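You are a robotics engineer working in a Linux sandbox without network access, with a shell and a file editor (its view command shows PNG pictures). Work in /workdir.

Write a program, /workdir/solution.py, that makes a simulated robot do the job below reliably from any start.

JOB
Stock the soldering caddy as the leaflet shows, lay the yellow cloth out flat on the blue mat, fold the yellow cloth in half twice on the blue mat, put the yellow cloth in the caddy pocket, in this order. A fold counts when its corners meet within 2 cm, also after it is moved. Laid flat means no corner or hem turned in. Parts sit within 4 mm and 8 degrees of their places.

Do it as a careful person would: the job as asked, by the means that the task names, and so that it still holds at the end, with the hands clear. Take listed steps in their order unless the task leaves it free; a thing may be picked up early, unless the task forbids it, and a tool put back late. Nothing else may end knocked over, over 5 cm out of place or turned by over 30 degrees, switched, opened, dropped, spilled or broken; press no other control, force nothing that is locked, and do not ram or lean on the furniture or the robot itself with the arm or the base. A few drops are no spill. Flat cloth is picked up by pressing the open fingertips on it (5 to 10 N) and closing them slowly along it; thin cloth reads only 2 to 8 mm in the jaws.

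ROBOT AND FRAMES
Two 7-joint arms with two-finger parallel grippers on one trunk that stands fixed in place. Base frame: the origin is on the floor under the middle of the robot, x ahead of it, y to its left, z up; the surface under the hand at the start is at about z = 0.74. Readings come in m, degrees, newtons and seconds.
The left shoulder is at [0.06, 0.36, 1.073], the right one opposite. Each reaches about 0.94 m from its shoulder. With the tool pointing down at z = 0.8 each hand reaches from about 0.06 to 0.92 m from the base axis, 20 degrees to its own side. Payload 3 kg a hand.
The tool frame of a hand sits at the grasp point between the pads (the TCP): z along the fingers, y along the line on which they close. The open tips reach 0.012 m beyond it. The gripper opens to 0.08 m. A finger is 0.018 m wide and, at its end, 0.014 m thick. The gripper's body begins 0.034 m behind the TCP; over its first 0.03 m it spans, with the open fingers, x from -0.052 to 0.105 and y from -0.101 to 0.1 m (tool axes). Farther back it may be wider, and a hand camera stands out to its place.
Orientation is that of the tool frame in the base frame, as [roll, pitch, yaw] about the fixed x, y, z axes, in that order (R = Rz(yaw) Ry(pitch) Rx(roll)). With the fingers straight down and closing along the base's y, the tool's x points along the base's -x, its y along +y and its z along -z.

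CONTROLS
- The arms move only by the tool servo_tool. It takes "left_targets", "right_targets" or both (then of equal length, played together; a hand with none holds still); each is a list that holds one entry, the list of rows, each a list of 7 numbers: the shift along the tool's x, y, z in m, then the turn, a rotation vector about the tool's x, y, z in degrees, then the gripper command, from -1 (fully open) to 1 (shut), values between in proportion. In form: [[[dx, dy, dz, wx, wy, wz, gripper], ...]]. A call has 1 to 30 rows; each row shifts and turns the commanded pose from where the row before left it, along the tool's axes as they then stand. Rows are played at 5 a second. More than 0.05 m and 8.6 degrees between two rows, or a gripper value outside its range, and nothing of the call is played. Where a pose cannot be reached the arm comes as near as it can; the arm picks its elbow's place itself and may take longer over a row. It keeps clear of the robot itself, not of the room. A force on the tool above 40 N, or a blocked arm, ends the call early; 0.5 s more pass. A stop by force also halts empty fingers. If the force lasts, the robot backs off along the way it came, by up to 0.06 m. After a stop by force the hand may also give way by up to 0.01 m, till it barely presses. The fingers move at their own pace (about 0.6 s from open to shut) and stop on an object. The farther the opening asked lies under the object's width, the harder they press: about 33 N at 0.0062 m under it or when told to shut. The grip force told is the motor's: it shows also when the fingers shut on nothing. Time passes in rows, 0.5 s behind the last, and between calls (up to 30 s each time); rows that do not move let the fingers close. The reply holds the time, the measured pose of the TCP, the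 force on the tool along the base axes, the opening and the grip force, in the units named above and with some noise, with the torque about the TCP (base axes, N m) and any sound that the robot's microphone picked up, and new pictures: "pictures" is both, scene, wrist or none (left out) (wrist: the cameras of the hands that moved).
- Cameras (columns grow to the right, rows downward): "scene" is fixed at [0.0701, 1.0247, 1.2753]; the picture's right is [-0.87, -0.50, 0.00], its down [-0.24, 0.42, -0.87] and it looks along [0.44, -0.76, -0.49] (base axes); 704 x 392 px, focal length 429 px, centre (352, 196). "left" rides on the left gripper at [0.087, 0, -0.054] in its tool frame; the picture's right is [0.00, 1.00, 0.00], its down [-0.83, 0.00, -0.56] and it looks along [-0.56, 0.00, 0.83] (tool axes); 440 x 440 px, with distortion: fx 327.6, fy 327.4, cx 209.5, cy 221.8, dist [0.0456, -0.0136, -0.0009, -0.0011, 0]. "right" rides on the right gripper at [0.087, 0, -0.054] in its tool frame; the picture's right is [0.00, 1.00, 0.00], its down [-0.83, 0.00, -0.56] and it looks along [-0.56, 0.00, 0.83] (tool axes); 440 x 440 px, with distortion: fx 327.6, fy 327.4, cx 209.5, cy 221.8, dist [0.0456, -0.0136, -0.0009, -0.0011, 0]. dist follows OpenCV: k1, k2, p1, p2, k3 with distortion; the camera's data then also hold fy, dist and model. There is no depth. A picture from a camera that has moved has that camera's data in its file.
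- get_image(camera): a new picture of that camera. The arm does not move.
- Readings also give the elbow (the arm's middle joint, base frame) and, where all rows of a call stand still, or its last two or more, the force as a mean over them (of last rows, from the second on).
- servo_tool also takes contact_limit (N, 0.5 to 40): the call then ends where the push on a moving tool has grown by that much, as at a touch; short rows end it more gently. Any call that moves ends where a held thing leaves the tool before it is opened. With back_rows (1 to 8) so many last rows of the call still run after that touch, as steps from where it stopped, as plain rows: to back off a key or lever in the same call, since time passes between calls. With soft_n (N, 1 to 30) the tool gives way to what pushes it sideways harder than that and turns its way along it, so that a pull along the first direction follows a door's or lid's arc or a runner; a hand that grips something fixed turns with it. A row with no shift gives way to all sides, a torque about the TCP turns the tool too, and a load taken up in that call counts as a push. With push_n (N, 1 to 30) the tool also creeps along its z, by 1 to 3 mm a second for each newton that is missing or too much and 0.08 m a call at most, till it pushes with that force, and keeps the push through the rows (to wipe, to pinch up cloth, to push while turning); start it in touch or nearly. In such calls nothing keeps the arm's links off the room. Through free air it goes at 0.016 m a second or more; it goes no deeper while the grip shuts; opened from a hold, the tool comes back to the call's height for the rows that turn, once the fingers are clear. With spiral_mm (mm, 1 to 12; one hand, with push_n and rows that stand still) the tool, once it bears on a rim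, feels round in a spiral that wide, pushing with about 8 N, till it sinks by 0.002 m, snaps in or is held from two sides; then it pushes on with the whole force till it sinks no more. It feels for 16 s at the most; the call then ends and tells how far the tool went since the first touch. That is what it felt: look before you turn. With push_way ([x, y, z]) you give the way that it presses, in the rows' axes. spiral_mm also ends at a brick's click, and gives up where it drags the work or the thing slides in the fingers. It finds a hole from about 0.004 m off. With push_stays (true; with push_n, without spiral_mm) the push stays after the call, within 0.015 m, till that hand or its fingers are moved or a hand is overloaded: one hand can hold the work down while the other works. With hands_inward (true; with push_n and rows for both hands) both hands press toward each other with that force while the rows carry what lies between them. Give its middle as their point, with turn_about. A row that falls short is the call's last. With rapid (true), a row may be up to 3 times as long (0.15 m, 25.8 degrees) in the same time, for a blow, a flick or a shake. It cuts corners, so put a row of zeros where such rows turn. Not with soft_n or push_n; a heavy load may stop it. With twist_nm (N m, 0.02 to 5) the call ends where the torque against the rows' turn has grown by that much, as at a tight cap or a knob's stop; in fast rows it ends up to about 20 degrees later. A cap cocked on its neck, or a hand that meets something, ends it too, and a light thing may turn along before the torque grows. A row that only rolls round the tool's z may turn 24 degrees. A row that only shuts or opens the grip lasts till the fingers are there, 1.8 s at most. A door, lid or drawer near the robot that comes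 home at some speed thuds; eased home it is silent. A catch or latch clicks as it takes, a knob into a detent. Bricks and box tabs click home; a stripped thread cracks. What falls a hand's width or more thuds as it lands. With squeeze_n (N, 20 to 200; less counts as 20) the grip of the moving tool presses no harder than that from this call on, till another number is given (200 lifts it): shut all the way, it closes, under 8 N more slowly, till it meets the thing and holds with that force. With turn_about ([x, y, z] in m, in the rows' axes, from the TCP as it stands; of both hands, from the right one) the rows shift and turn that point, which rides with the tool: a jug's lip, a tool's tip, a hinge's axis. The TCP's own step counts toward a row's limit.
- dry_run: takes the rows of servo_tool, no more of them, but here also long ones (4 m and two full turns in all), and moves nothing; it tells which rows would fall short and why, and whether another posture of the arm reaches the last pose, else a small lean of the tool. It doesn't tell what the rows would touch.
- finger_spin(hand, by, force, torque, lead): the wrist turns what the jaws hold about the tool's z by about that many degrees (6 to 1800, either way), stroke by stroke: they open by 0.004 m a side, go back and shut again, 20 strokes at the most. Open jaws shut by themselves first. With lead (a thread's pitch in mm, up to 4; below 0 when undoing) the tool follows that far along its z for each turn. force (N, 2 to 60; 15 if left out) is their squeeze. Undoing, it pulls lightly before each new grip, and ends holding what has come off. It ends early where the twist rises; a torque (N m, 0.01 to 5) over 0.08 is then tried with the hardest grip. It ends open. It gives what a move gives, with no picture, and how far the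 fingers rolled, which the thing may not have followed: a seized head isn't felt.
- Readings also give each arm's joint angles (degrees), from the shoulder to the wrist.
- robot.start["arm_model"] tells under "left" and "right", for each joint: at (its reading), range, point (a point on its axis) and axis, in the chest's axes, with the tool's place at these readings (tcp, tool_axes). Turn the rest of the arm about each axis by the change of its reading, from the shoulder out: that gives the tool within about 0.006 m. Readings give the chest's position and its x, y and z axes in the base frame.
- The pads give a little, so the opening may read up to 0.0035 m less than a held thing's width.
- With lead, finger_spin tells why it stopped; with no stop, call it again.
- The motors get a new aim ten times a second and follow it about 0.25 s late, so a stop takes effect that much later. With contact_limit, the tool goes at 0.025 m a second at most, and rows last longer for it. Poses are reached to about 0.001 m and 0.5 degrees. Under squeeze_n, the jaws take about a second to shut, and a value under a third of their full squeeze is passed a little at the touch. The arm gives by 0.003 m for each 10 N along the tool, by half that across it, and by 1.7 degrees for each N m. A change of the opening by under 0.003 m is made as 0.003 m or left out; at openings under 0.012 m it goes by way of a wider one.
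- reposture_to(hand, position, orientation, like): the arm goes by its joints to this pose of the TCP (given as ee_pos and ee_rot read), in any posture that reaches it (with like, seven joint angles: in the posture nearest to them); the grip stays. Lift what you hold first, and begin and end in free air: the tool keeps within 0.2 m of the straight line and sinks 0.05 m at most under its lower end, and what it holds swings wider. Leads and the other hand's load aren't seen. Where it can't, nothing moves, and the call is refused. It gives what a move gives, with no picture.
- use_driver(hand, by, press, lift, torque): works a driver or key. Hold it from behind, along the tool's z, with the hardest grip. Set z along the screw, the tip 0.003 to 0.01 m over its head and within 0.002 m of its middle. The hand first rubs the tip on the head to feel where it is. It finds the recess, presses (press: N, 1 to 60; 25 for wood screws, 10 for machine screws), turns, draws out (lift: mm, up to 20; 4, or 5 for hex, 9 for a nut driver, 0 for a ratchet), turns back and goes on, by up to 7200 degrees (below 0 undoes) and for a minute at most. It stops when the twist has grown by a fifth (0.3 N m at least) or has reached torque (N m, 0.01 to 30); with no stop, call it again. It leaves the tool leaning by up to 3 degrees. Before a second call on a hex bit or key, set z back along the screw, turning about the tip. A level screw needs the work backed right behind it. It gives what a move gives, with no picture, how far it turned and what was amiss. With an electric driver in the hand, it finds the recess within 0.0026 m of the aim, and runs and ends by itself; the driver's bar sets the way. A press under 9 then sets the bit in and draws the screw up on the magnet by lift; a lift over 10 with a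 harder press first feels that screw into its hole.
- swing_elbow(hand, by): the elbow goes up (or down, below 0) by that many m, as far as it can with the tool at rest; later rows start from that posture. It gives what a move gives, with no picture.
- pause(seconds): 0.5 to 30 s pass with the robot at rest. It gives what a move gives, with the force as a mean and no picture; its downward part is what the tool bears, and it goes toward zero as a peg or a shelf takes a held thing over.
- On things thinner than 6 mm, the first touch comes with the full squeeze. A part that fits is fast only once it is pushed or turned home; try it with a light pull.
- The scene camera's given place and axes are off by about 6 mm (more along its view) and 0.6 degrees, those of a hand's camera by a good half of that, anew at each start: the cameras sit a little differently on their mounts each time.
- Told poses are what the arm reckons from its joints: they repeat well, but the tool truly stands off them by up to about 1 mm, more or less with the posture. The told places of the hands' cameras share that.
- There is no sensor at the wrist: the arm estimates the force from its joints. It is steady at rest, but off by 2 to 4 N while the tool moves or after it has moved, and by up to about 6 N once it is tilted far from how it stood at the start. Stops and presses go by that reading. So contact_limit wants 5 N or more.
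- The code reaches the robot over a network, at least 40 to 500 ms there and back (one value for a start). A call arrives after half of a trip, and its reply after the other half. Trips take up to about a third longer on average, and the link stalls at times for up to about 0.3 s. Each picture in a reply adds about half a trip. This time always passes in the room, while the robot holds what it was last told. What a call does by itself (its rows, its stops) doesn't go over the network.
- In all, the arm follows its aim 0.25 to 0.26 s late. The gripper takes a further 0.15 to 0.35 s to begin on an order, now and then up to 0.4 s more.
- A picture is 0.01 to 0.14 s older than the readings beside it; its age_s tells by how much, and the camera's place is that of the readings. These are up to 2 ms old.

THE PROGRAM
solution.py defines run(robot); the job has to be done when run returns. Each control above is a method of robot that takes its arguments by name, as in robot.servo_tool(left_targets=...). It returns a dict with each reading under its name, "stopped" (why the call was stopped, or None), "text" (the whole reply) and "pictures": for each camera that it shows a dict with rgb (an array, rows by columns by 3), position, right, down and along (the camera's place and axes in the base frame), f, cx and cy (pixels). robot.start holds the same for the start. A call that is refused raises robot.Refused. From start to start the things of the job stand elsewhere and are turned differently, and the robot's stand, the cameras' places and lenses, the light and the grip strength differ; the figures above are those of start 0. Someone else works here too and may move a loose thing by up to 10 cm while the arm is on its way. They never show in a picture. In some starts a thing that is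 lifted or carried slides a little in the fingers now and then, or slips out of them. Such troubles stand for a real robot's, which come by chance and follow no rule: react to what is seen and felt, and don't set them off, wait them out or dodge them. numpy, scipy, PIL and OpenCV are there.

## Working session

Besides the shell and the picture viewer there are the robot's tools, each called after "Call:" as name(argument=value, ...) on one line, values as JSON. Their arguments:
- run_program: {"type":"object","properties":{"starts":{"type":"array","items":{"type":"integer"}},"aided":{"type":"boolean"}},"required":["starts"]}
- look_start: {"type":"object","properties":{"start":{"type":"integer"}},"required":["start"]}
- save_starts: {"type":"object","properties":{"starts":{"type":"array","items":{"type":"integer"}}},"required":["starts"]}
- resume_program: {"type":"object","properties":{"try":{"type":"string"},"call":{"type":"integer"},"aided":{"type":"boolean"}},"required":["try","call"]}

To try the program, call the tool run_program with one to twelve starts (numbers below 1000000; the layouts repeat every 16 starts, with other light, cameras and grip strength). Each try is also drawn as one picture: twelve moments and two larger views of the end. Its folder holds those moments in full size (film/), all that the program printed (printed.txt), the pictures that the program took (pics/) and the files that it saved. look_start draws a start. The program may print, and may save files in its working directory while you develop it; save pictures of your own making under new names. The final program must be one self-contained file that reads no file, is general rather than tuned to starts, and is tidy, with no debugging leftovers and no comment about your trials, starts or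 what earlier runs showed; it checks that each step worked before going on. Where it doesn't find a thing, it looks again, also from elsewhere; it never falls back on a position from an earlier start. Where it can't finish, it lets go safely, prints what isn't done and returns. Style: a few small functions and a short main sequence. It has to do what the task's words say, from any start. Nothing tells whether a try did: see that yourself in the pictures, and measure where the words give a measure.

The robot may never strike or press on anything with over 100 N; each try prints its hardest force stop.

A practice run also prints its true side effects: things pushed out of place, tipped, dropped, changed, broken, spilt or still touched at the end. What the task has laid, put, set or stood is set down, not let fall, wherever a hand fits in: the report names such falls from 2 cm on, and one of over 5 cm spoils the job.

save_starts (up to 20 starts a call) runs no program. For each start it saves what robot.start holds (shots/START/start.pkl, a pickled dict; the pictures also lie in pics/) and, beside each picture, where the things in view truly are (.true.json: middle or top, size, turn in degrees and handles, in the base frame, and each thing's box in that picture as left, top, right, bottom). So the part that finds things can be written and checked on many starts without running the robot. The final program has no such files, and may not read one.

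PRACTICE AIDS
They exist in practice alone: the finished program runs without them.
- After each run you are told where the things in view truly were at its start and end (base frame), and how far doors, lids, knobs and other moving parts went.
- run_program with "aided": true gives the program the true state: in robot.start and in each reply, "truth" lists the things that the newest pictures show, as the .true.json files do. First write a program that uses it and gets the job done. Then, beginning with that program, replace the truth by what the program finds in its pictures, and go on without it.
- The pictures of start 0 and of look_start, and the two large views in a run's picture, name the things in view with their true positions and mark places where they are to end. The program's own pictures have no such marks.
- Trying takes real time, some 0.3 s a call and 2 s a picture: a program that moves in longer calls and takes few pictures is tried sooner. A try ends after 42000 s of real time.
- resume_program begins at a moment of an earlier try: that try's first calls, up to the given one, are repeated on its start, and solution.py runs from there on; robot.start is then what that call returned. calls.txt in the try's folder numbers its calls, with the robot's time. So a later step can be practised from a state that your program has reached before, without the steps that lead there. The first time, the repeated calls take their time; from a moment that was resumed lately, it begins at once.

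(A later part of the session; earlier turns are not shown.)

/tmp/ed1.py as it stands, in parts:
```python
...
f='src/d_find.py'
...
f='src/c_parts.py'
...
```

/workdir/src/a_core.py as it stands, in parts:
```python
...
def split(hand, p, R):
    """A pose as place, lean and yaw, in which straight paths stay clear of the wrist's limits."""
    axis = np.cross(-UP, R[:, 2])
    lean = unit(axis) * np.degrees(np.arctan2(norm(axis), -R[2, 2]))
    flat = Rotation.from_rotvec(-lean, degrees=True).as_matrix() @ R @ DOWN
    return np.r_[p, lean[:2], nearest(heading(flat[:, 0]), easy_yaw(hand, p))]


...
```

```bash
cd /workdir && cat > t_st.py <<'E'
# mean layer offsets per stage. t_st.py RUNS
import subprocess,re,numpy as np,glob,sys,collections
for run in sys.argv[1:]:
    S=collections.defaultdict(list)
    st=[f[-3:] for f in sorted(glob.glob(f'runs/{run}_start*'))]
    seen=set()
    for l in subprocess.run(['python3','t_track2.py',run]+st,capture_output=True,text=True).stdout.split('\n'):
        w=l.split()
        if w and w[0].isdigit(): seen=set()
        elif w and w[0] not in seen:
            seen.add(w[0]); a=np.array([eval(x) for x in re.findall(r'\[.*?\]',l)],float)
            S[w[0]].append(a)
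    print(run)
    for k,v in S.items():
        v=np.array(v); v=v[abs(v[:,:2]).max((1,2))<(400 if k in('hanging','comb','draped') else 60)]
        print('  %-8s n%2d'%(k,len(v)),*['%s%s±%s'%(c,np.median(v[:,i],0).round().astype(int).tolist(),v[:,i].std(0).round().astype(int).tolist()) for i,c in enumerate('uvz')])
E
python3 t_st.py 050 051 052; python3 t_track2.py 052 801 805 | head -70
```

```text
050
  hanging  n16 u[16, 8, -8, -16]±[15, 7, 7, 14] v[-6, -2, 2, -6]±[26, 6, 6, 22] z[6, 0, 0, 7]±[5, 4, 4, 9]
  comb     n16 u[2, 3, -3, -15]±[6, 3, 3, 14] v[-5, 2, -2, -10]±[26, 7, 7, 24] z[12, 4, 1, 1]±[5, 7, 5, 4]
  draped   n16 u[-2, 2, -2, -12]±[4, 5, 5, 16] v[-6, 0, 0, -6]±[27, 6, 6, 25] z[11, 6, 2, 1]±[6, 6, 5, 4]
  TWICE    n15 u[-2, 2, -2, -12]±[4, 3, 3, 15] v[-5, 0, 0, -4]±[10, 6, 6, 8] z[13, 6, 2, 1]±[6, 7, 5, 4]
  stack    n14 u[-1, 2, -2, -13]±[4, 2, 2, 12] v[-5, -2, 2, 2]±[4, 3, 3, 9] z[13, 7, 2, 1]±[5, 6, 5, 4]
  carried  n14 u[15, 5, -5, -15]±[7, 6, 6, 5] v[-6, -2, 2, -2]±[6, 3, 3, 5] z[8, 0, 0, 3]±[4, 2, 2, 7]
  down     n14 u[-4, 0, 0, -11]±[4, 2, 2, 9] v[-6, -4, 4, 2]±[6, 3, 3, 6] z[27, 22, 17, 15]±[5, 5, 2, 1]
  POCKET   n14 u[-5, 0, 0, -11]±[4, 2, 2, 9] v[-5, -4, 4, 2]±[6, 3, 3, 5] z[28, 22, 17, 15]±[5, 5, 2, 1]
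051
  hanging  n27 u[17, 8, -8, -17]±[7, 4, 4, 5] v[-8, -2, 2, -8]±[6, 5, 5, 5] z[6, 0, 0, 4]±[4, 2, 2, 5]
  comb     n27 u[3, 2, -2, -11]±[6, 2, 2, 8] v[-4, 2, -2, -12]±[6, 5, 5, 6] z[12, 6, 1, 1]±[5, 6, 4, 3]
  draped   n27 u[0, 1, -1, -11]±[5, 2, 2, 8] v[-5, 1, -1, -5]±[8, 5, 5, 6] z[12, 7, 1, 1]±[7, 7, 4, 3]
  TWICE    n27 u[0, 2, -2, -11]±[5, 2, 2, 8] v[-4, 1, -1, -5]±[8, 4, 4, 7] z[12, 7, 1, 1]±[7, 7, 4, 3]
  stack    n21 u[0, 2, -2, -13]±[5, 2, 2, 7] v[-5, 0, 0, -3]±[4, 3, 3, 7] z[11, 7, 1, 1]±[6, 7, 4, 3]
  carried  n19 u[17, 6, -6, -15]±[6, 4, 4, 5] v[-1, -2, 2, -4]±[5, 3, 3, 3] z[7, 1, -1, 2]±[4, 3, 3, 5]
  down     n20 u[-2, 2, -2, -9]±[6, 2, 2, 8] v[-2, -1, 1, 0]±[8, 3, 3, 11] z[26, 22, 16, 15]±[5, 6, 3, 2]
  POCKET   n20 u[-2, 2, -2, -9]±[5, 2, 2, 8] v[-2, -1, 1, 0]±[8, 3, 3, 11] z[26, 22, 16, 15]±[5, 6, 3, 2]
052
  hanging  n26 u[18, 7, -7, -18]±[8, 5, 5, 8] v[-8, 0, 0, -7]±[7, 5, 5, 5] z[6, 0, 0, 6]±[7, 3, 3, 6]
  comb     n26 u[2, 2, -2, -10]±[6, 4, 4, 7] v[-6, 2, -2, -12]±[9, 5, 5, 8] z[14, 6, 3, 1]±[6, 5, 3, 2]
  draped   n26 u[-1, 2, -2, -11]±[7, 3, 3, 7] v[-5, 2, -2, -5]±[8, 6, 6, 7] z[14, 6, 3, 1]±[6, 5, 3, 2]
  TWICE    n26 u[0, 2, -2, -11]±[7, 3, 3, 7] v[-4, 2, -2, -5]±[8, 5, 5, 7] z[14, 7, 3, 1]±[6, 5, 3, 2]
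  stack    n17 u[0, 2, -2, -13]±[5, 2, 2, 4] v[-6, 1, -1, -4]±[4, 4, 4, 6] z[13, 6, 2, 1]±[4, 5, 3, 1]
  carried  n17 u[12, 4, -4, -15]±[7, 4, 4, 7] v[-4, 0, 0, -4]±[5, 3, 3, 5] z[8, 0, 0, 4]±[5, 2, 2, 4]
  down     n17 u[-4, 2, -2, -10]±[5, 2, 2, 4] v[-4, -2, 2, 1]±[4, 3, 3, 5] z[28, 22, 17, 15]±[4, 5, 3, 1]
  POCKET   n17 u[-5, 1, -1, -10]±[5, 2, 2, 4] v[-5, -2, 2, 0]±[4, 3, 3, 5] z[28, 22, 17, 15]±[4, 5, 3, 1]
801 [3 1 1 7]
   hanging  u[11,13,-13,-20]    v[-6,-3,3,-5]       z[4,0,0,6]         
   comb     u[4,0,0,-10]        v[-2,4,-4,-13]      z[7,10,1,1]        
   draped   u[1,1,-1,-14]       v[-2,5,-5,-4]       z[9,10,1,4]        
   TWICE    u[1,1,-1,-15]       v[0,4,-4,-3]        z[10,10,1,3]       
   TWICE    u[1,2,-2,-17]       v[0,4,-4,-3]        z[7,7,1,1]         
   TWICE    u[2,1,-1,-16]       v[0,3,-3,-3]        z[7,7,1,1]         
   stack    u[0,1,-1,-16]       v[3,3,-3,-3]        z[9,7,1,1]         
   carried  u[14,12,-12,-16]    v[0,-2,2,-6]        z[3,0,0,1]         
   down     u[1,1,-1,-11]       v[-2,-2,2,0]        z[25,24,15,15]     
   POCKET   u[0,0,0,-10]        v[-3,-1,1,0]        z[25,24,15,15]     
801 [ 1  4 18  6]
   hanging  u[8,1,-1,-28]       v[-2,3,-3,3]        z[25,1,-1,22]      
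   comb     u[-18,1,-1,-29]     v[-12,2,-2,-21]     z[18,7,6,1]        
   draped   u[-26,2,-2,-28]     v[2,1,-1,10]        z[10,9,6,1]        
   TWICE    u[-24,1,-1,-28]     v[1,1,-1,11]        z[11,10,7,3]       
801 [11 14 17  4]
   hanging  u[14,4,-4,-16]      v[-9,7,-7,-7]       z[26,0,0,8]        
   comb     u[-3,-3,3,-5]       v[-20,6,-6,-20]     z[18,6,4,1]        
   draped   u[-17,1,-1,-13]     v[-14,6,-6,-8]      z[19,8,5,1]        
   TWICE    u[-17,1,-1,-13]     v[-14,6,-6,-8]      z[19,9,5,1]        
   TWICE    u[-15,1,-1,-15]     v[-13,6,-6,-8]      z[19,8,5,1]        
   stack    u[-14,1,-1,-16]     v[-13,6,-6,-8]      z[19,7,4,1]        
   carried  u[12,2,-2,-16]      v[-6,7,-7,3]        z[20,0,0,8]        
   down     u[-18,1,-1,-14]     v[-10,3,-3,3]       z[35,25,21,15]     
   POCKET   u[-17,1,-1,-14]     v[-10,3,-3,3]       z[35,25,21,15]     
805 [ 8  1  1 13]
   hanging  u[28,3,-3,-24]      v[-12,0,0,-10]      z[9,0,0,14]        
   comb     u[1,0,0,-9]         v[-6,2,-2,-17]      z[14,2,1,1]        
   draped   u[-1,2,-2,-17]      v[-5,2,-2,-5]       z[15,3,1,1]        
   TWICE    u[0,2,-2,-17]       v[-5,2,-2,-5]       z[14,4,1,1]        
   TWICE    u[0,1,-1,-20]       v[-4,2,-2,-3]       z[15,4,1,1]        
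   stack    u[2,1,-1,-21]       v[-6,2,-2,-3]       z[14,3,1,1]        
   carried  u[16,5,-5,-26]      v[0,1,-1,-1]        z[12,0,0,14]       
   down     u[-6,2,-2,-14]      v[0,0,0,1]          z[31,18,15,15]     
   POCKET   u[-6,2,-2,-14]      v[-1,0,0,1]         z[31,18,15,15]     
805 [ 4  4 14  5]
   hanging  u[11,2,-2,-19]      v[-13,7,-7,-13]     z[-2,-2,2,0]       
   comb     u[14,-1,1,-2]       v[0,12,-12,-6]      z[14,9,10,1]       
   draped   u[10,7,-7,-3]       v[-7,10,-10,-2]     z[17,12,10,1]      
   TWICE    u[8,8,-8,-3]        v[-7,10,-10,1]      z[15,10,8,1]       
   stack    u[8,9,-9,-6]        v[-10,6,-6,9]       z[13,10,9,1]       
   carried  u[4,0,0,-16]        v[-4,6,-6,0]        z[0,-5,5,-3]       
   down     u[4,6,-6,-2]        v[-4,6,-6,2]        z[28,27,25,15]     
   POCKET   u[2,6,-6,-2]        v[-6,6,-6,2]        z[29,27,25,15]     
805 [ 1 13  4  1]
   hanging  u[21,3,-3,-22]      v[-9,-11,11,-12]    z[10,-6,6,8]       
   comb     u[4,13,-13,-16]     v[-8,2,-2,-36]      z[10,1,4,4]        
   draped   u[-4,8,-8,-25]      v[-7,-8,8,-20]      z[13,1,5,7]        
   TWICE    u[-8,7,-7,-24]      v[-4,-7,7,-21]      z[14,1,3,6]        
805 [ 9  1  1 12]
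   hanging  u[12,11,-11,-20]    v[-16,-4,4,-15]     z[0,-3,3,9]        
   comb     u[11,4,-4,1]        v[-7,1,-1,-21]      z[9,6,1,2]         
   draped   u[3,3,-3,-9]        v[-12,-2,2,-15]     z[8,6,1,2]         
   TWICE    u[3,3,-3,-9]        v[-12,-2,2,-15]     z[7,7,1,2]         
   stack    u[4,4,-4,-9]        v[-11,-2,2,-14]     z[7,7,1,2]         
   carried  u[11,10,-10,-15]    v[-9,-2,2,-11]      z[4,-2,2,6]        
   down     u[-2,2,-2,-12]      v[-9,-1,1,-6]       z[25,20,15,17]     
   POCKET   u[-2,2,-2,-12]      v[-8,-2,2,-6]       z[23,20,15,17]     
```

```bash
cd /workdir && cat exp/e29.py; for s in 752 753 754 755 756 757 758 759 760 761 762 763; do python3 t_track2.py 049 $s 2>/dev/null | grep -E "^[0-9]|TWICE|POCKET|stack" ; done | head -90
```

```text
PICS='none'; T_END=2000; WALL=3300; STOCK=0; RELAYS=[4]
_rng=np.random.default_rng(START); _come=come_over
def come_over(rig,grips):
    ok=_come(rig,grips)
    if isinstance(grips[0],Spine): keep('spine',rig.view('left'),LAST[0],None,None)
    return ok
LAST=[0]
def into_pocket(rig,bench,place):
    fails=0; middle,u=place
    while True:
        shape=LAST[0]=look_at_cloth(rig,bench,middle,.005); gaps('TWICE')
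        if shape.mismatch(u,SIDE/2,SIDE/2)>.016 or fails>3: return False
        peek(rig,bench,shape,u)
        opt=dict(bite=float(_rng.choice([.021,.027,.033])),clear=float(_rng.choice([-.0015,.0005,.003]))); log('TAKE',opt['bite'],opt['clear'],'t',rig.now['t'])
        grips=take_stack(rig,shape.corners(u),**opt)
        if not grips: fails+=1; continue
        keep('held',rig.view('left'),shape,None,None); gaps('stack')
        if RELAYS[0]:
            RELAYS[0]-=1; carry,line,hem,way=Carry(rig,grips),nearest(heading(-u)+90,80,180),middle+u*SIDE/4,-u
            carry.lift(shape.middle,hem+way*(SECOND_FOLD[0][0]-.003),SECOND_FOLD[0][1]+.008,line)
            stages=[(hem+way*a,h,line,t) for a,h,t in SECOND_FOLD]; carry.move(stages[:3],.12); carry.move(stages[3:],.08); carry.let_go(way,False,.045); log('RELAID'); continue
        lay_in_pocket(rig,bench,grips,shape.middle)
        shape=look_at_cloth(rig,bench,bench.pocket,HOLE_FLOOR-MAT+.005); gaps('POCKET'); shape.mismatch(toward(0),SIDE/2,SIDE/2); log('  inside',abs(shape.ring-bench.pocket).max()); peek(rig,bench,shape,toward(0))
        if rig.now['t']>T_END-500: raise Unfinished('enough')
        return False
753 [ 1  1 16  2]
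   TWICE    u[1,4,-4,-10]       v[12,14,-14,-10]    z[4,3,3,1]         
753 [6 8 5 1]
   TWICE    u[-8,2,-2,-24]      v[-3,-1,1,-40]      z[16,1,1,1]        
   TWICE    u[-12,2,-2,-24]     v[2,-1,1,-40]       z[13,1,1,1]        
   stack    u[-33,2,-2,-22]     v[11,-1,1,-41]      z[12,1,1,1]        
   TWICE    u[-64,0,0,-24]      v[57,0,0,-7]        z[1,2,1,8]         
754 [13  1  1 14]
754 [13  1  1 14]
754 [ 1  1  4 12]
754 [ 1  1  4 12]
756 [4 1 3 1]
   TWICE    u[3,1,-1,-7]        v[-4,-4,4,3]        z[10,4,3,1]        
   stack    u[1,1,-1,-7]        v[-3,-4,4,3]        z[9,4,3,1]         
   TWICE    u[0,1,-1,-3]        v[-1,-1,1,-2]       z[8,4,3,1]         
   stack    u[-10,1,-1,-5]      v[2,0,0,-3]         z[6,4,2,1]         
   TWICE    u[-19,1,-1,-5]      v[10,1,-1,-1]       z[7,4,3,1]         
   stack    u[-19,1,-1,-9]      v[10,1,-1,-1]       z[7,4,2,1]         
   TWICE    u[-18,1,-1,-9]      v[8,2,-2,2]         z[6,3,2,1]         
   stack    u[-33,0,0,-9]       v[11,2,-2,2]        z[6,4,3,1]         
   TWICE    u[-39,1,-1,-10]     v[17,2,-2,2]        z[6,4,3,1]         
   stack    u[-44,1,-1,-13]     v[19,2,-2,3]        z[6,3,3,1]         
   POCKET   u[-46,0,0,-4]       v[14,2,-2,-2]       z[20,18,17,15]     
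756 [ 6  1  4 11]
756 [ 6  1  4 11]
758 [ 9  9  6 10]
   TWICE    u[-3,2,-2,-8]       v[-2,4,-4,0]        z[20,7,6,1]        
   stack    u[0,2,-2,-13]       v[-2,5,-5,1]        z[20,6,6,1]        
   TWICE    u[-2,1,-1,-22]      v[0,3,-3,1]         z[17,2,2,4]        
   stack    u[-2,1,-1,-21]      v[-1,2,-2,1]        z[16,2,2,3]        
   TWICE    u[0,2,-2,-21]       v[-4,0,0,1]         z[17,3,3,4]        
   stack    u[1,3,-3,-24]       v[-4,0,0,1]         z[16,1,2,1]        
   TWICE    u[-3,1,-1,-10]      v[-3,-1,1,0]        z[21,8,7,1]        
   stack    u[-1,2,-2,-14]      v[-4,0,0,1]         z[21,8,6,1]        
   TWICE    u[-5,1,-1,-10]      v[-2,0,0,0]         z[21,8,7,1]        
   stack    u[-4,1,-1,-12]      v[-3,1,-1,0]        z[20,8,6,1]        
   POCKET   u[-6,0,0,-10]       v[-2,0,0,-2]        z[33,21,20,15]     
758 [2 1 9 7]
   TWICE    u[-24,1,-1,-34]     v[21,10,-10,-7]     z[1,1,1,1]         
   stack    u[-34,1,-1,-32]     v[30,10,-10,-11]    z[1,1,1,1]         
   POCKET   u[-90,5,-5,-30]     v[69,9,-9,-27]      z[23,1,1,1]        
759 [9 4 1 9]
   TWICE    u[3,1,-1,-7]        v[-6,6,-6,-9]       z[14,4,2,1]        
   stack    u[0,-1,1,-5]        v[-4,6,-6,-9]       z[15,3,2,1]        
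   TWICE    u[0,-1,1,-2]        v[-5,2,-2,-4]       z[18,9,3,1]        
   stack    u[1,-1,1,-3]        v[-5,1,-1,-4]       z[18,9,3,1]        
   TWICE    u[-2,-1,1,-4]       v[-4,1,-1,-1]       z[18,9,4,1]        
   stack    u[-1,0,0,-5]        v[-4,1,-1,-1]       z[18,9,3,1]        
   TWICE    u[0,-1,1,-4]        v[-6,2,-2,-2]       z[19,9,4,1]        
   stack    u[2,-1,1,-5]        v[-6,1,-1,-3]       z[17,9,3,1]        
   TWICE    u[0,-1,1,-5]        v[-5,1,-1,-1]       z[19,9,4,1]        
   stack    u[1,-1,1,-6]        v[-4,1,-1,-1]       z[18,9,3,1]        
   POCKET   u[-2,0,0,-4]        v[-5,1,-1,-2]       z[32,23,17,15]     
759 [7 5 1 9]
759 [7 5 1 9]
760 [ 1 15  8  1]
   TWICE    u[-1,2,-2,-10]      v[-7,1,-1,-4]       z[10,8,7,1]        
   stack    u[-1,2,-2,-10]      v[-7,0,0,-3]        z[10,8,7,1]        
   TWICE    u[-2,0,0,-8]        v[-6,3,-3,-3]       z[10,7,7,1]        
   stack    u[-1,0,0,-13]       v[-7,3,-3,-2]       z[9,6,6,1]         
   TWICE    u[-4,0,0,-8]        v[-1,4,-4,-1]       z[10,7,7,1]        
   stack    u[-1,0,0,-13]       v[-1,3,-3,-1]       z[10,6,5,1]        
   TWICE    u[-4,0,0,-8]        v[-1,1,-1,1]        z[11,8,7,1]        
   stack    u[-2,0,0,-10]       v[-2,2,-2,1]        z[11,8,6,1]        
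   TWICE    u[-1,1,-1,-7]       v[-3,0,0,2]         z[13,9,7,1]        
   stack    u[-2,0,0,-6]        v[-3,1,-1,1]        z[12,8,7,1]        
   POCKET   u[-2,0,0,-6]        v[-4,0,0,3]         z[26,23,21,15]     
760 [ 7  1  5 16]
761 [3 1 1 5]
   TWICE    u[1,2,-2,-9]        v[-2,-6,6,3]        z[8,7,1,1]         
   stack    u[2,2,-2,-11]       v[-4,-6,6,7]        z[8,6,1,1]         
   TWICE    u[0,0,0,-4]         v[-2,-2,2,4]        z[9,8,1,1]         
   TWICE    u[0,0,0,-4]         v[-2,-2,2,4]        z[9,8,1,1]         
   TWICE    u[0,0,0,-4]         v[-2,-2,2,4]        z[9,8,1,1]         
   TWICE    u[0,0,0,-4]         v[-2,-2,2,4]        z[9,7,1,1]         
   TWICE    u[1,0,0,-4]         v[-2,-2,2,4]        z[9,7,1,1]         
762 [9 5 9 9]
   TWICE    u[-7,2,-2,-10]      v[-11,2,-2,-2]      z[19,7,6,1]        
   stack    u[-12,2,-2,-12]     v[-5,2,-2,-1]       z[18,6,4,1]        
   TWICE    u[-10,2,-2,-13]     v[-4,0,0,0]         z[17,6,4,1]        
   stack    u[-9,3,-3,-16]      v[-3,0,0,1]         z[16,5,3,1]        
   TWICE    u[-10,2,-2,-13]     v[-3,0,0,-12]       z[23,5,4,4]        
   stack    u[-10,2,-2,-14]     v[-2,0,0,-12]       z[22,5,4,1]        
   TWICE    u[-7,3,-3,-10]      v[-3,-2,2,-10]      z[20,5,7,1]        
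   stack    u[-8,2,-2,-11]      v[-4,-2,2,-10]      z[19,5,6,1]        
   TWICE    u[-8,2,-2,-14]      v[-6,-1,1,-15]      z[24,9,10,9]       
   stack    u[-7,2,-2,-16]      v[-4,-1,1,-14]      z[19,4,4,1]        
   POCKET   u[-10,2,-2,-12]     v[-2,-2,2,0]        z[31,20,20,15]     
763 [ 5  7 10 10]
   TWICE    u[-8,-2,2,-22]      v[-1,0,0,-1]        z[29,13,12,6]      
```

```bash
cd /workdir && grep -n "MOVED" runs/052_start*/log.txt | head; n=$(grep -n "MOVED" runs/052_start809/log.txt | head -1 | cut -d: -f1); sed -n "$((n-22)),$((n+6))p" runs/052_start809/log.txt | cut -c1-230
```

```text
runs/052_start809/log.txt:501:MOVED cleaner bottle 4 t 2091.6
runs/052_start809/log.txt:502:MOVED flux bottle 5 t 2091.6
runs/052_start809/log.txt:503:MOVED solder paste jar 6 t 2091.6
runs/052_start809/log.txt:504:MOVED solder tube 4 t 2091.6
runs/052_start809/log.txt:505:MOVED tip tinner pot 5 t 2091.6
runs/052_start809/log.txt:506:MOVED solder mask bottle 4 t 2091.6
runs/052_start809/log.txt:507:MOVED swab box 6 t 2091.6
runs/052_start809/log.txt:508:MOVED braid box 5 t 2091.6
runs/052_start809/log.txt:509:MOVED soldering caddy 7 t 2091.6
runs/052_start809/log.txt:510:MOVED caddy board 5 t 2091.6
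pinched Pinch 1 stretch [0.1] t 1973.6 real 2801 | r [0.6155, -0.278, 0.7535] F [1.6, -0.5, 5.0] w 0.003
state [[0.463, -0.154, 0.741], [0.614, -0.203, 0.749], [0.578, -0.478, 0.752], [0.589, -0.249, 0.741]] open 0.47 top 0.787 
  flat? 0.467 [0.1337, 0.3492] [0.016, 0.03, 0.032, 0.014] 0.0535
  plan 0.6431 left [[0.6482, -0.1956], [0.6121, -0.4085]] 0.0895
  SHORT 1993.3 {'right': [-0.003, 0.001, -0.001, 0.314, 0.435, -0.318]}
  STOP 2004.2 stopped in row 16 (left hand): the held thing left the tool; the commanded pose is now the
pinched Pinch 1 stretch [0.32 0.05] t 2006.1 real 2850 | l [0.6156, -0.2003, 0.7557] F [0.0, 1.3, 2.2] w 0.0066 | r [0.5805, -0.4009, 0.7546] F [2.4, 0.6, 0.8] w 0.0026
  STOP 2012.5 stopped in row 8 (right hand): the force on the tool changed by as much as was asked; the 
tightened 0.204 to 0.209 t 2012.5 real 2868 | l [0.6391, -0.157, 1.0423] F [1.2, -2.2, 0.4] w 0.003 | r [0.6774, -0.3685, 1.0414] F [0.8, 1.6, -0.1] w 0.0026
  laid flipped True rest 0.019 left
  SHORT 2028.0 {'left': [0.003, -0.002, 0.003, 0.396, 0.113, -0.0]}
  unwind right [-20.1, -25.2, 26.4, 129.4, 11.2, 83.9, 0.9] [15.8, -22.3, -4.6, 129.7, 0.4, 82.3, 11.4]
state [[0.582, -0.081, 0.76], [0.434, -0.228, 0.747], [0.518, -0.475, 0.746], [0.741, -0.302, 0.741]] open 0.85 top 0.768 
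  flat? 0.833 [0.2915, 0.283] [0.017, 0.003, 0.011, 0.004] 0.0537
  plan 2.0904 left [[0.406, -0.2453], [0.5144, -0.4723]] 0.0901
  STOP 2048.8 stopped in row 14 (right hand): the force on the tool passed its limit at 51 N (the readin
pinched Pinch 1 stretch [0.22 0.02] t 2050.2 real 2919 | l [0.4265, -0.226, 0.7543] F [-1.4, 2.1, 3.1] w 0.0096 | r [0.5343, -0.4533, 0.7541] F [2.2, -0.6, 0.0] w 0.0023
tightened 0.252 to 0.283 t 2056.9 real 2933 | l [0.6342, -0.1236, 1.0417] F [0.2, 0.6, 0.1] w 0.0096 | r [0.683, -0.4023, 1.0417] F [2.0, 1.9, -0.7] w 0.0023
  laid flipped False rest 0 left
state [[0.627, -0.079, 0.752], [0.447, -0.175, 0.745], [0.456, -0.445, 0.741], [0.709, -0.353, 0.743]] open 0.86 top 0.764 
  flat? 0.856 [0.2746, 0.2937] [0.018, 0.002, 0.01, 0.005] 0.0492
  plan 3.9627 left [[0.6304, -0.084], [0.7124, -0.3358]] 0.1371
MOVED cleaner bottle 4 t 2091.6
MOVED flux bottle 5 t 2091.6
MOVED solder paste jar 6 t 2091.6
MOVED solder tube 4 t 2091.6
MOVED tip tinner pot 5 t 2091.6
MOVED solder mask bottle 4 t 2091.6
MOVED swab box 6 t 2091.6
```

```bash
cd /workdir && sed -n 95,309p src/a_core.py; cat src/d_bench.py
```

```text
    return turn(UP, yaw) @ turn([0, 1, 0], pitch) @ DOWN


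def leaned(R, way, degrees):
    """R with the fingertips swung toward a level direction."""
    return turn([way[1], -way[0], 0], degrees) @ R


def easy_yaw(hand, p):
    """The yaw at which the last wrist joint is in the middle of its range."""
    return heading(p[:2] - SHOULDER[hand][:2]) + (-45 if hand == "left" else 45)


def reach_left(hand, p, R=DOWN):
    """How far inside the arm's reach a pose lies (below 0: outside)."""
    wrist = p - 0.21 * R[:, 2] - SHOULDER[hand]
    return min(0.718 - np.hypot(norm(wrist[:2]) - 0.088, wrist[2]), norm(wrist[:2]) - 0.315)


def in_reach(hand, p, R):
    """The pose, leaned as little as the arm needs to get there."""
    out = unit(p[:2] - SHOULDER[hand][:2])
    tries = (leaned(R, out, lean) for lean in sorted(range(-40, 42, 2), key=abs))
    return p, next((S for S in tries if reach_left(hand, p, S) > 0.004), R)


def tip_depth(R, opening):
    """How far the fingertips reach below the TCP."""
    return abs(R[2]) @ [0.009, opening / 2 + 0.014, 0.012]


def box(low, high):
    return np.array(list(itertools.product(*zip(low, high))), float)


def circle(radius, z):
    return np.c_[toward(np.arange(0, 360, 10)).T * radius, np.full(36, z)]


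def fingers(opening):
    """The corners of both fingers in the tool's axes."""
    side = [(0, 0.012), (0.014, 0.012), (0.027, -0.016), (0.027, -0.034), (0, -0.034)]
    return np.array([[(x, s * (opening / 2 + y), z) for y, z in side for x in (-0.01, 0.01)] for s in (1, -1)])


PALM = [box((-0.023, -0.102, -0.045), (0.023, 0.102, -0.034)), box((-0.03, -0.102, -0.11), (0.03, 0.102, -0.045)),
        box((-0.052, -0.017, -0.088), (0, 0.017, -0.046)), box((0, -0.016, -0.085), (0.116, 0.016, -0.048)),
        np.r_[circle(0.05, -0.27)[::3], circle(0.05, -0.1)[::3]]]


def forearm(hand, p, R):
    """Where the elbow and the wrist are when the elbow is up."""
    shoulder, z = SHOULDER[hand], R[:, 2]
    top = p - 0.21 * z
    wrist = top - 0.088 * unit(top - shoulder - (top - shoulder) @ z * z)
    way, far = unit(wrist - shoulder), norm(wrist - shoulder)
    part = (far ** 2 + 0.327 ** 2 - 0.393 ** 2) / (2 * far)
    return shoulder + part * way + np.sqrt(max(0.327 ** 2 - part ** 2, 0)) * unit(UP - way[2] * way), wrist


def wrist_bend(hand, p, R):
    """The angle between forearm and tool; the wrist flails where it is small."""
    elbow, wrist = forearm(hand, p, R)
    return np.degrees(np.arccos(unit(wrist - elbow) @ R[:, 2]))


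def arm_balls(hand, p, R):
    """Balls (middles, radii) that cover the forearm and the hand."""
    body = np.array([[0, 0, -0.21], [0, 0, -0.15], [0, 0.07, -0.07], [0, -0.07, -0.07], [-0.02, 0, -0.07], [0.095, 0, -0.067]])
    return np.r_[np.linspace(*forearm(hand, p, R), 7), placed(body, (p, R))], np.array([0.06] * 8 + [0.05, 0.032, 0.032, 0.032, 0.022])


def arms_apart(left, right):
    """The clearance between the arms at two poses."""
    (a, r), (b, s) = arm_balls("left", *left), arm_balls("right", *right)
    return (norm(a[:, None] - b) - r[:, None] - s).min()


# ---------------------------------------------------------------- moving

def split(hand, p, R):
    """A pose as place, lean and yaw, in which straight paths stay clear of the wrist's limits."""
    axis = np.cross(-UP, R[:, 2])
    lean = unit(axis) * np.degrees(np.arctan2(norm(axis), -R[2, 2]))
    flat = Rotation.from_rotvec(-lean, degrees=True).as_matrix() @ R @ DOWN
    return np.r_[p, lean[:2], nearest(heading(flat[:, 0]), easy_yaw(hand, p))]


def join(a):
    return a[:3], Rotation.from_rotvec([a[3], a[4], 0], degrees=True).as_matrix() @ tool(a[5])


class Rig:
    """The robot, moved by poses in the base frame."""

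    def __init__(self, robot):
        self.robot, self.now = robot, robot.start
        self.opening = {hand: min(self.width(hand), 0.08) for hand in HANDS}
        self.mount = {hand: np.zeros(6) for hand in HANDS}
        self.keep_off = lambda p, R: p

    def pose(self, hand):
        angles = self.now[hand + "_ee_rot"]
        return np.array(self.now[hand + "_ee_pos"]), Rotation.from_euler("xyz", angles, degrees=True).as_matrix()

    def width(self, hand):
        return self.now[hand + "_grip_width"]

    def view(self, hand):
        reply = self.robot.get_image(camera=hand)
        note_truth(reply)  #DEV
        p, R = self.pose(hand)
        return View(reply["pictures"][hand], self.mount[hand], p + fingers(self.width(hand)) @ R.T)

    def rows(self, hand, track):
        (p, R), rows = self.pose(hand), []
        for q, S, opening in track:
            spin = Rotation.from_matrix(R.T @ S).as_rotvec(degrees=True)
            rows.append([float(v) for v in (*R.T @ (q - p), *spin, np.clip(1 - opening / 0.04, -1, 1))])
            p, R = q, S
        return [rows]

    def rows_done(self, tracks):
        """How far a call for both hands got; it ends at a row that falls short."""
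        off = sum(np.array([norm(p - self.pose(h)[0]) + angle_between(R, self.pose(h)[1]) / 1000 for p, R, _ in track[:30]])
                  for h, track in tracks.items())
        if off[-1] > 0.012: log("  ENDED", self.now["t"], len(off) - np.argmin(off[::-1]), len(off), off.min())  #DEV
        return len(off) - (np.argmin(off[::-1]) if off[-1] > 0.012 else 0)

    def play(self, tracks, **options):
        """Plays one (place, axes, opening) per row and hand; tells why it was stopped, if it was."""
        shortfalls = 0
        while any(tracks.values()):
            tracks = self.steps(tracks, 0.249, 8)
            self.now = self.robot.servo_tool(**{h + "_targets": self.rows(h, track[:30]) for h, track in tracks.items()}, **options)
            done = self.rows_done(tracks) if len(tracks) > 1 and not self.now["stopped"] and "push_n" not in options else 30
            shortfalls += 1 if done < min(len(next(iter(tracks.values()))), 30) else 0.3
            self.opening.update({h: track[:done][-1][2] for h, track in tracks.items()})
            tracks = {h: track[done:] for h, track in tracks.items()}
            note_truth(self.now)  #DEV
            if self.now["stopped"]: log("  STOP", self.now["t"], self.now["stopped"][:90])  #DEV
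            if self.now["stopped"] or shortfalls > 3.5:
                return self.now["stopped"] or "the arms fell short"

    def steps(self, ways, speed, degrees=7):
        """Rows through each hand's goals (place, axes or None[, opening]), the hands keeping step."""
        at = {h: np.r_[split(h, *self.pose(h)), self.opening[h]] for h in ways}
        tracks = {h: [] for h in ways}
        for goals in zip(*ways.values()):
            to = {h: np.r_[np.r_[g[0], at[h][3:6]] if g[1] is None else split(h, *g[:2]), g[2] if g[2:] else at[h][6]]
                  for h, g in zip(ways, goals)}
            steps = max(max(norm((to[h] - at[h])[:3]) * 5 / speed, norm((to[h] - at[h])[3:6]) / degrees - 0.01, 1) for h in ways)
            for s, h in itertools.product(np.linspace(0, 1, int(np.ceil(steps)) + 1)[1:], ways):
                a = at[h] + s * (to[h] - at[h])
                tracks[h].append((*join(a), a[6]))
            at = to
        return tracks

    def tracks(self, ways, speed):
        """The steps through the goals, bent round what is in the way."""
        return self.steps({h: [(self.keep_off(p, R), R, opening) for p, R, opening in track]
                           for h, track in self.steps(ways, speed).items()}, 0.245)

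    def move(self, ways, speed=0.2, **options):
        return self.play(self.tracks(ways, speed), **options)

    def is_at(self, hand, p, R, gap=0.003, degrees=1.5):
        q, S = self.pose(hand)
        return norm(q - p) < gap and angle_between(R, S) < degrees

    def go(self, ways, speed=0.24):
        """Moves through free air and makes up for what fell short; tells whether the hands got there."""
        ends = {h: [track[-1]] for h, track in self.tracks(ways, speed).items()}
        for attempt in range(3):
            if self.move(ends if attempt else ways, speed):
                return False
            if all(self.is_at(h, *ends[h][0][:2]) for h in ends):
                return True
            log("  SHORT", self.now["t"], {h: np.round(split(h, *self.pose(h)) - split(h, *ends[h][0][:2]), 3).tolist() for h in ends})  #DEV
        return False

    def can_reach(self, ways):
        """Whether the arms get through the goals, each other and their own limits counted."""
        tracks = {h: track[(len(track) - 1) % 4::4] for h, track in self.tracks(ways, 0.24).items()}
        try:
            text = self.robot.dry_run(**{h + "_targets": self.rows(h, track[-30:]) for h, track in tracks.items()})["text"]
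        except self.robot.Refused:
            return False
        if "every row is in reach" not in text: log("  dry", text[:400].replace("\n", " "))  #DEV
        return "every row is in reach" in text

    def unwind(self, hand, goal=None):
        """Brings an elbow that has swung aside back up, or a stuck arm to its goal; the hand must be in free air."""
        angles, (p, R) = self.now[hand + "_joint angles"], goal or self.pose(hand)
        if abs(angles[2]) < 25 and (abs(angles[4]) < 25 or R[2, 2] > -0.95) and self.is_at(hand, p, R, 0.02, 8):
            return
        side, out = 1 if hand == "right" else -1, heading(p[:2] - SHOULDER[hand][:2])
        like = [side * out, 0, 0, 120, 0, 60, side * (out - split(hand, p, R)[5])]
        with contextlib.suppress(self.robot.Refused):
            self.now = self.robot.reposture_to(hand=hand, position=p.tolist(), like=[float(a) for a in like],
                                               orientation=Rotation.from_matrix(R).as_euler("xyz", degrees=True).tolist())
            log("  unwind", hand, angles, self.now[hand + "_joint angles"])  #DEV

    def travel(self, hand, p, R):
        """Takes the empty hand to a pose high over the bench, keeping it off its shoulder."""
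        here, out = self.pose(hand)[0], self.pose(hand)[0] - SHOULDER[hand]
        clear = here + np.r_[unit(out[:2]) * max(0.42 - norm(out[:2]), 0), max(MAT + 0.16 - here[2], 0)]
        self.go({hand: [(clear, None)] * bool(norm(clear - here) > 0.01) + [(p, R, 0.08)]})
        self.unwind(hand, (p, R))

    def lift(self, hands, height):
        """Takes the hands straight up to at least this height over the mat."""
        self.move({h: [(np.maximum(self.pose(h)[0], [-9, -9, MAT + height]), None)] for h in hands})


# ---------------------------------------------------------------- the bench

CELL = 0.002
LEVELS = MAT + 0.0001 + np.r_[np.arange(0, 0.11, 0.002), np.arange(0.11, 0.28, 0.01)]
FIXTURES = [box((-0.135, -0.285, -0.032), (0.135, 0.215, -0.022)), box((-0.106, -0.271, -0.03), (0.106, 0.065, -0.018)),
            box((-0.122, -0.285, -0.03), (0.122, -0.27, -0.012)), box((-0.122, 0.06, -0.03), (0.122, 0.082, -0.012)),
            box((-0.106, -0.064, -0.02), (0.106, 0.065, 0)), box((-0.106, -0.271, -0.02), (0.106, -0.264, 0)),
            box((-0.106, -0.271, -0.02), (-0.1, 0, 0)), box((0.1, -0.271, -0.02), (0.106, 0, 0)),
            box((0.025, -0.82, -0.032), (0.3, -0.775, 0.015)), box((-0.2, -0.82, -0.032), (0.3, -0.797, 0.015))]
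SHELF = np.array([0.25, 0.11, 0.285])


class Bench:
    """Where the caddy and the parts are, and where the mat has been seen to be free."""

    def __init__(self, caddy, parts, views):
        self.caddy, self.parts = caddy, parts
        board = placed(np.mgrid[-0.12:0.12:0.005, 0.085:0.205:0.005, -0.022:-0.021].reshape(3, -1).T, caddy)
        self.grey = np.nanmedian(np.vstack([sample(view.rgb, view.pixels(board), np.nan) for view in views]), 0)
        self.grid = np.mgrid[-0.36:0.46:CELL, -0.8:0.66:CELL, 0:1][..., 0].transpose(1, 2, 0) + above(caddy[0], 0)
        self.free = self.grid[..., 0] < caddy[0][0] + np.where(self.grid[..., 1] < caddy[0][1] - 0.66, 0.28, 0.15)
        self.corner, self.pocket = placed(np.array([[-0.185, -0.285, 0], [0, -0.164, 0]]), caddy)[:, :2]

    def note(self, view):
        self.free |= sample((blue(view) | yellow(view)) & ~view.covered_by(view.fingers, 3), view.pixels(self.grid)) > 0.5
        return classify(view, self.parts, self.grey)

    def cells(self, points):
        return (points[..., :2] - self.grid[0, 0, :2]) / CELL

    def footprint(self, corners):
        mask = np.zeros(self.free.shape, np.uint8)
        return cv2.fillConvexPoly(mask, cv2.convexHull(np.int32(self.cells(corners)[:, ::-1] * 16)), 1, shift=4) > 0

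    def solids(self, but=()):
        return [solid for part in self.parts if part.pose and part not in but for solid in part.at()]

    def heights(self, solids, sides):
        """The height of everything on the bench; what is not known is taken to rise like the leaflet, its sides so many times steeper."""
        for solid in solids:
            self.free |= cv2.dilate(np.uint8(self.footprint(solid)), np.ones((7, 7))) > 0
        patches = ndimage.label(self.free)[0]
        heights = MAT + np.clip(2.7 * CELL * (ndimage.distance_transform_edt(patches != patches[0, 0], (1, sides)) - 1), 0, 0.265)
        for solid in [placed(corners, self.caddy) for corners in FIXTURES] + solids:
            faces, under = ConvexHull(solid).equations, self.footprint(solid)
            faces = faces[faces[:, 2] > 0.05]
            heights[under] = np.maximum(heights[under], ((self.grid[under][:, :2] @ faces[:, :2].T + faces[:, 3]) / -faces[:, 2]).min(1))
        return heights

    def under_shelf(self, pose):
        """Whether the hand keeps clear of the wall shelf behind the board."""
        return not (placed(placed(PALM_SKIN, pose), inverse(self.caddy)) > SHELF).all(1).any()

    def seat(self, part, yaw):
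        return compose(self.caddy, (np.r_[part.hole, HOLE_FLOOR - CADDY_TOP + part.size[2] / 2], turn(UP, yaw)))


def skin(solids, step):
    """Points all over the faces of convex solids."""
    weights = np.array([(a, b, 40 - a - b) for a in range(41) for b in range(41 - a)]) / 40
    points = np.vstack([weights @ corners[face] for corners in solids for face in ConvexHull(corners).simplices])
    return points[np.unique(np.round(points / step), axis=0, return_index=True)[1]]


PALM_SKIN = skin(PALM, 0.008)
FINGER_SKIN = skin([box((-0.009, 0, -0.008), (0.009, 0.014, 0.012)), box((-0.0105, 0.005, -0.034), (0.0105, 0.027, -0.008))], 0.003)


class Terrain:
    """The room that the bench leaves to a hand that comes straight down."""

    def __init__(self, bench, solids, sides=1):
        self.bench, self.heights = bench, bench.heights(solids, sides)
        gaps = [cv2.distanceTransform(np.uint8(self.heights < z), cv2.DIST_L2, 5) * CELL for z in LEVELS]
        self.gaps = np.array([0 * gaps[0]] + gaps, np.float32)

    def cell(self, points):
        return tuple(np.clip(np.int32(self.bench.cells(points) + 0.5), 0, np.array(self.heights.shape) - 1).T)

    def room(self, points):
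        """The level distance from each point to anything that is as high."""
        return self.gaps[(np.searchsorted(LEVELS, points[:, 2]), *self.cell(points))] - CELL / 2

    def room_for_hand(self, pose, opening):
        finger = FINGER_SKIN + [0, opening / 2, 0]
        return min(self.room(placed(np.r_[finger, finger * [1, -1, 1]], raised(pose, -0.001))).min(),
                   self.room(placed(PALM_SKIN, raised(pose, -0.003))).min() - 0.005)

    def keep_off(self, p, R):
        """The place, drawn back as far as it takes to keep the gripper's body off the things on the bench."""
        places, palm = p + np.arange(0, 0.3, 0.005)[:, None] * [-1, 0, 0.3], PALM_SKIN @ R.T - 0.003 * UP
        q = next((q for q in places if self.room(q + palm).min() > 0.003), p)  #DEV
        if norm(q - p) > 0.001 and p[2] < MAT + 0.06: log("  KEPT OFF", p, q - p)  #DEV
        return next((q for q in places if self.room(q + palm).min() > 0.003), p)
```

```bash
cd /workdir && sed -n "511,545p" runs/052_start809/log.txt | grep -v "^MOVED [cfstb][lowr]" | cut -c1-250; head -3 runs/052_start809/log.txt | cut -c1-200; grep SETUP runs/052_start809/log.txt; grep -h "^  STOP.*limit at" runs/052_start*/log.txt | sed 's/.*(\(left\|right\) hand).*limit at \([0-9]*\) N.*/\1 \2/' | sort | uniq -c | tr '\n' ';'
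```

```text
MOVED tip tinner pot 5 t 2093.4
MOVED caddy board 6 t 2093.4
pinched Pinch 1 stretch [0.23 0.15] t 2093.4 real 2985 | l [0.5994, -0.0894, 0.7529] F [8.5, -0.4, 5.7] w 0.0026 | r [0.6795, -0.3481, 0.7535] F [4.4, 1.0, 5.1] w 0.0102
tightened 0.271 to 0.280 t 2099.0 real 2997 | l [0.6339, -0.1251, 1.0422] F [0.4, 0.1, 1.2] w 0.0023 | r [0.6828, -0.401, 1.0426] F [1.3, 0.9, 1.1] w 0.0092
  laid flipped True rest 0 left
state [[0.402, -0.16, 0.741], [0.678, -0.124, 0.75], [0.739, -0.397, 0.754], [0.461, -0.442, 0.753]] open 0.97 top 0.756 
  flat? 0.967 [0.289, 0.2935] [0.001, 0.015, 0.003, 0.003] 0.0111
close [[0.402, -0.16, 0.741], [0.678, -0.124, 0.75], [0.739, -0.397, 0.754], [0.461, -0.442, 0.753]] open 0.97 top 0.756 
  flat? 0.983 [0.2927, 0.2941] [0.003, 0.016, 0.004, 0.003] 0.0116
  flat? 0.983 [0.2927, 0.2941] [0.003, 0.016, 0.004, 0.003] 0.0116
HEIGHTS 0 [2, 2, 10, 10] true [1, 10, 14, 13] t 2143.4
lip grip 1 t 2156.7 real 3060 | r [0.4684, -0.4317, 0.7575] F [1.0, -0.1, 1.1] w 0.002
close [[0.402, -0.16, 0.741], [0.678, -0.124, 0.75], [0.738, -0.397, 0.754], [0.457, -0.448, 0.747]] open 0.98 top 0.754 
  flat? 0.995 [0.2952, 0.2946] [0.003, 0.016, 0.004, 0.003] 0.0111
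  flat? 0.995 [0.2952, 0.2946] [0.003, 0.016, 0.004, 0.003] 0.0111
  SHORT 2177.2 {'left': [-0.004, -0.0, 0.001, 0.138, 0.332, -0.039]}
HEIGHTS 0 [0, 4, 10, 6] true [1, 10, 14, 7] t 2185.7
  flat? 0.995 [0.2952, 0.2946] [0.003, 0.016, 0.004, 0.003] 0.0111
  gate 0.0164 [0.0172, 0.004, 0.0047, 0.0042] [0.0005, 0.0035, 0.01, 0.006] 0.0 0.0486
  flat? 0.995 [0.2952, 0.2946] [0.003, 0.016, 0.004, 0.003] 0.0111
  plan 4.3966 left [[0.6837, -0.1195], [0.7425, -0.3898]] 0.1273
  STOP 2196.8 stopped in row 16 (right hand): the held thing left the tool; the commanded pose is now th
pinched Pinch 1 stretch [0.31 0.18] t 2198.6 real 3103 | l [0.6618, -0.1382, 0.753] F [-0.2, 1.3, 0.6] w 0.0116 | r [0.7114, -0.3907, 0.754] F [4.0, 1.2, 0.0] w 0.002
  STOP 2204.6 stopped in row 7 (right hand): the force on the tool changed by as much as was asked; the 
tightened 0.257 to 0.263 t 2204.6 real 3115 | l [0.6347, -0.1304, 1.0417] F [-0.5, -2.2, 0.8] w 0.0119 | r [0.6811, -0.3958, 1.0422] F [0.7, 2.8, -0.8] w 0.002
  laid flipped True rest 0 left
state [[0.658, -0.085, 0.749], [0.395, -0.178, 0.741], [0.453, -0.443, 0.741], [0.738, -0.369, 0.741]] open 0.99 top 0.752 
  caddy 0.7279
  unwind left [-33.5, -26.9, 35.0, 140.7, 28.8, 70.0, 56.0] [3.0, -21.9, 1.8, 141.8, 14.4, 64.8, 68.0]
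caddy [0.4842, 0.205, 0.772] 0.1055 [0.0031, -0.0048, 0.0014, -0.0007, 0.0006, -0.0056]
SETUP 809 ([0.4842, 0.205, 0.772], [0.0031, -0.0048, 0.0014, -0.0007, 0.0006, -0.0056], [-0.0017, 0.0011, -0.0061, -0.0023, -0.0027, -0.0])
      1 left 52;      1 right 42;      2 right 43;      1 right 44;      2 right 46;      1 right 47;      3 right 48;      5 right 49;      1 right 50;      6 right 51;      2 right 52;      1 right 53;      1 right 55;      2 right 56;      1 right 58;      1 right 62;      1 right 66;      1 right 68;      1 right 74;
```

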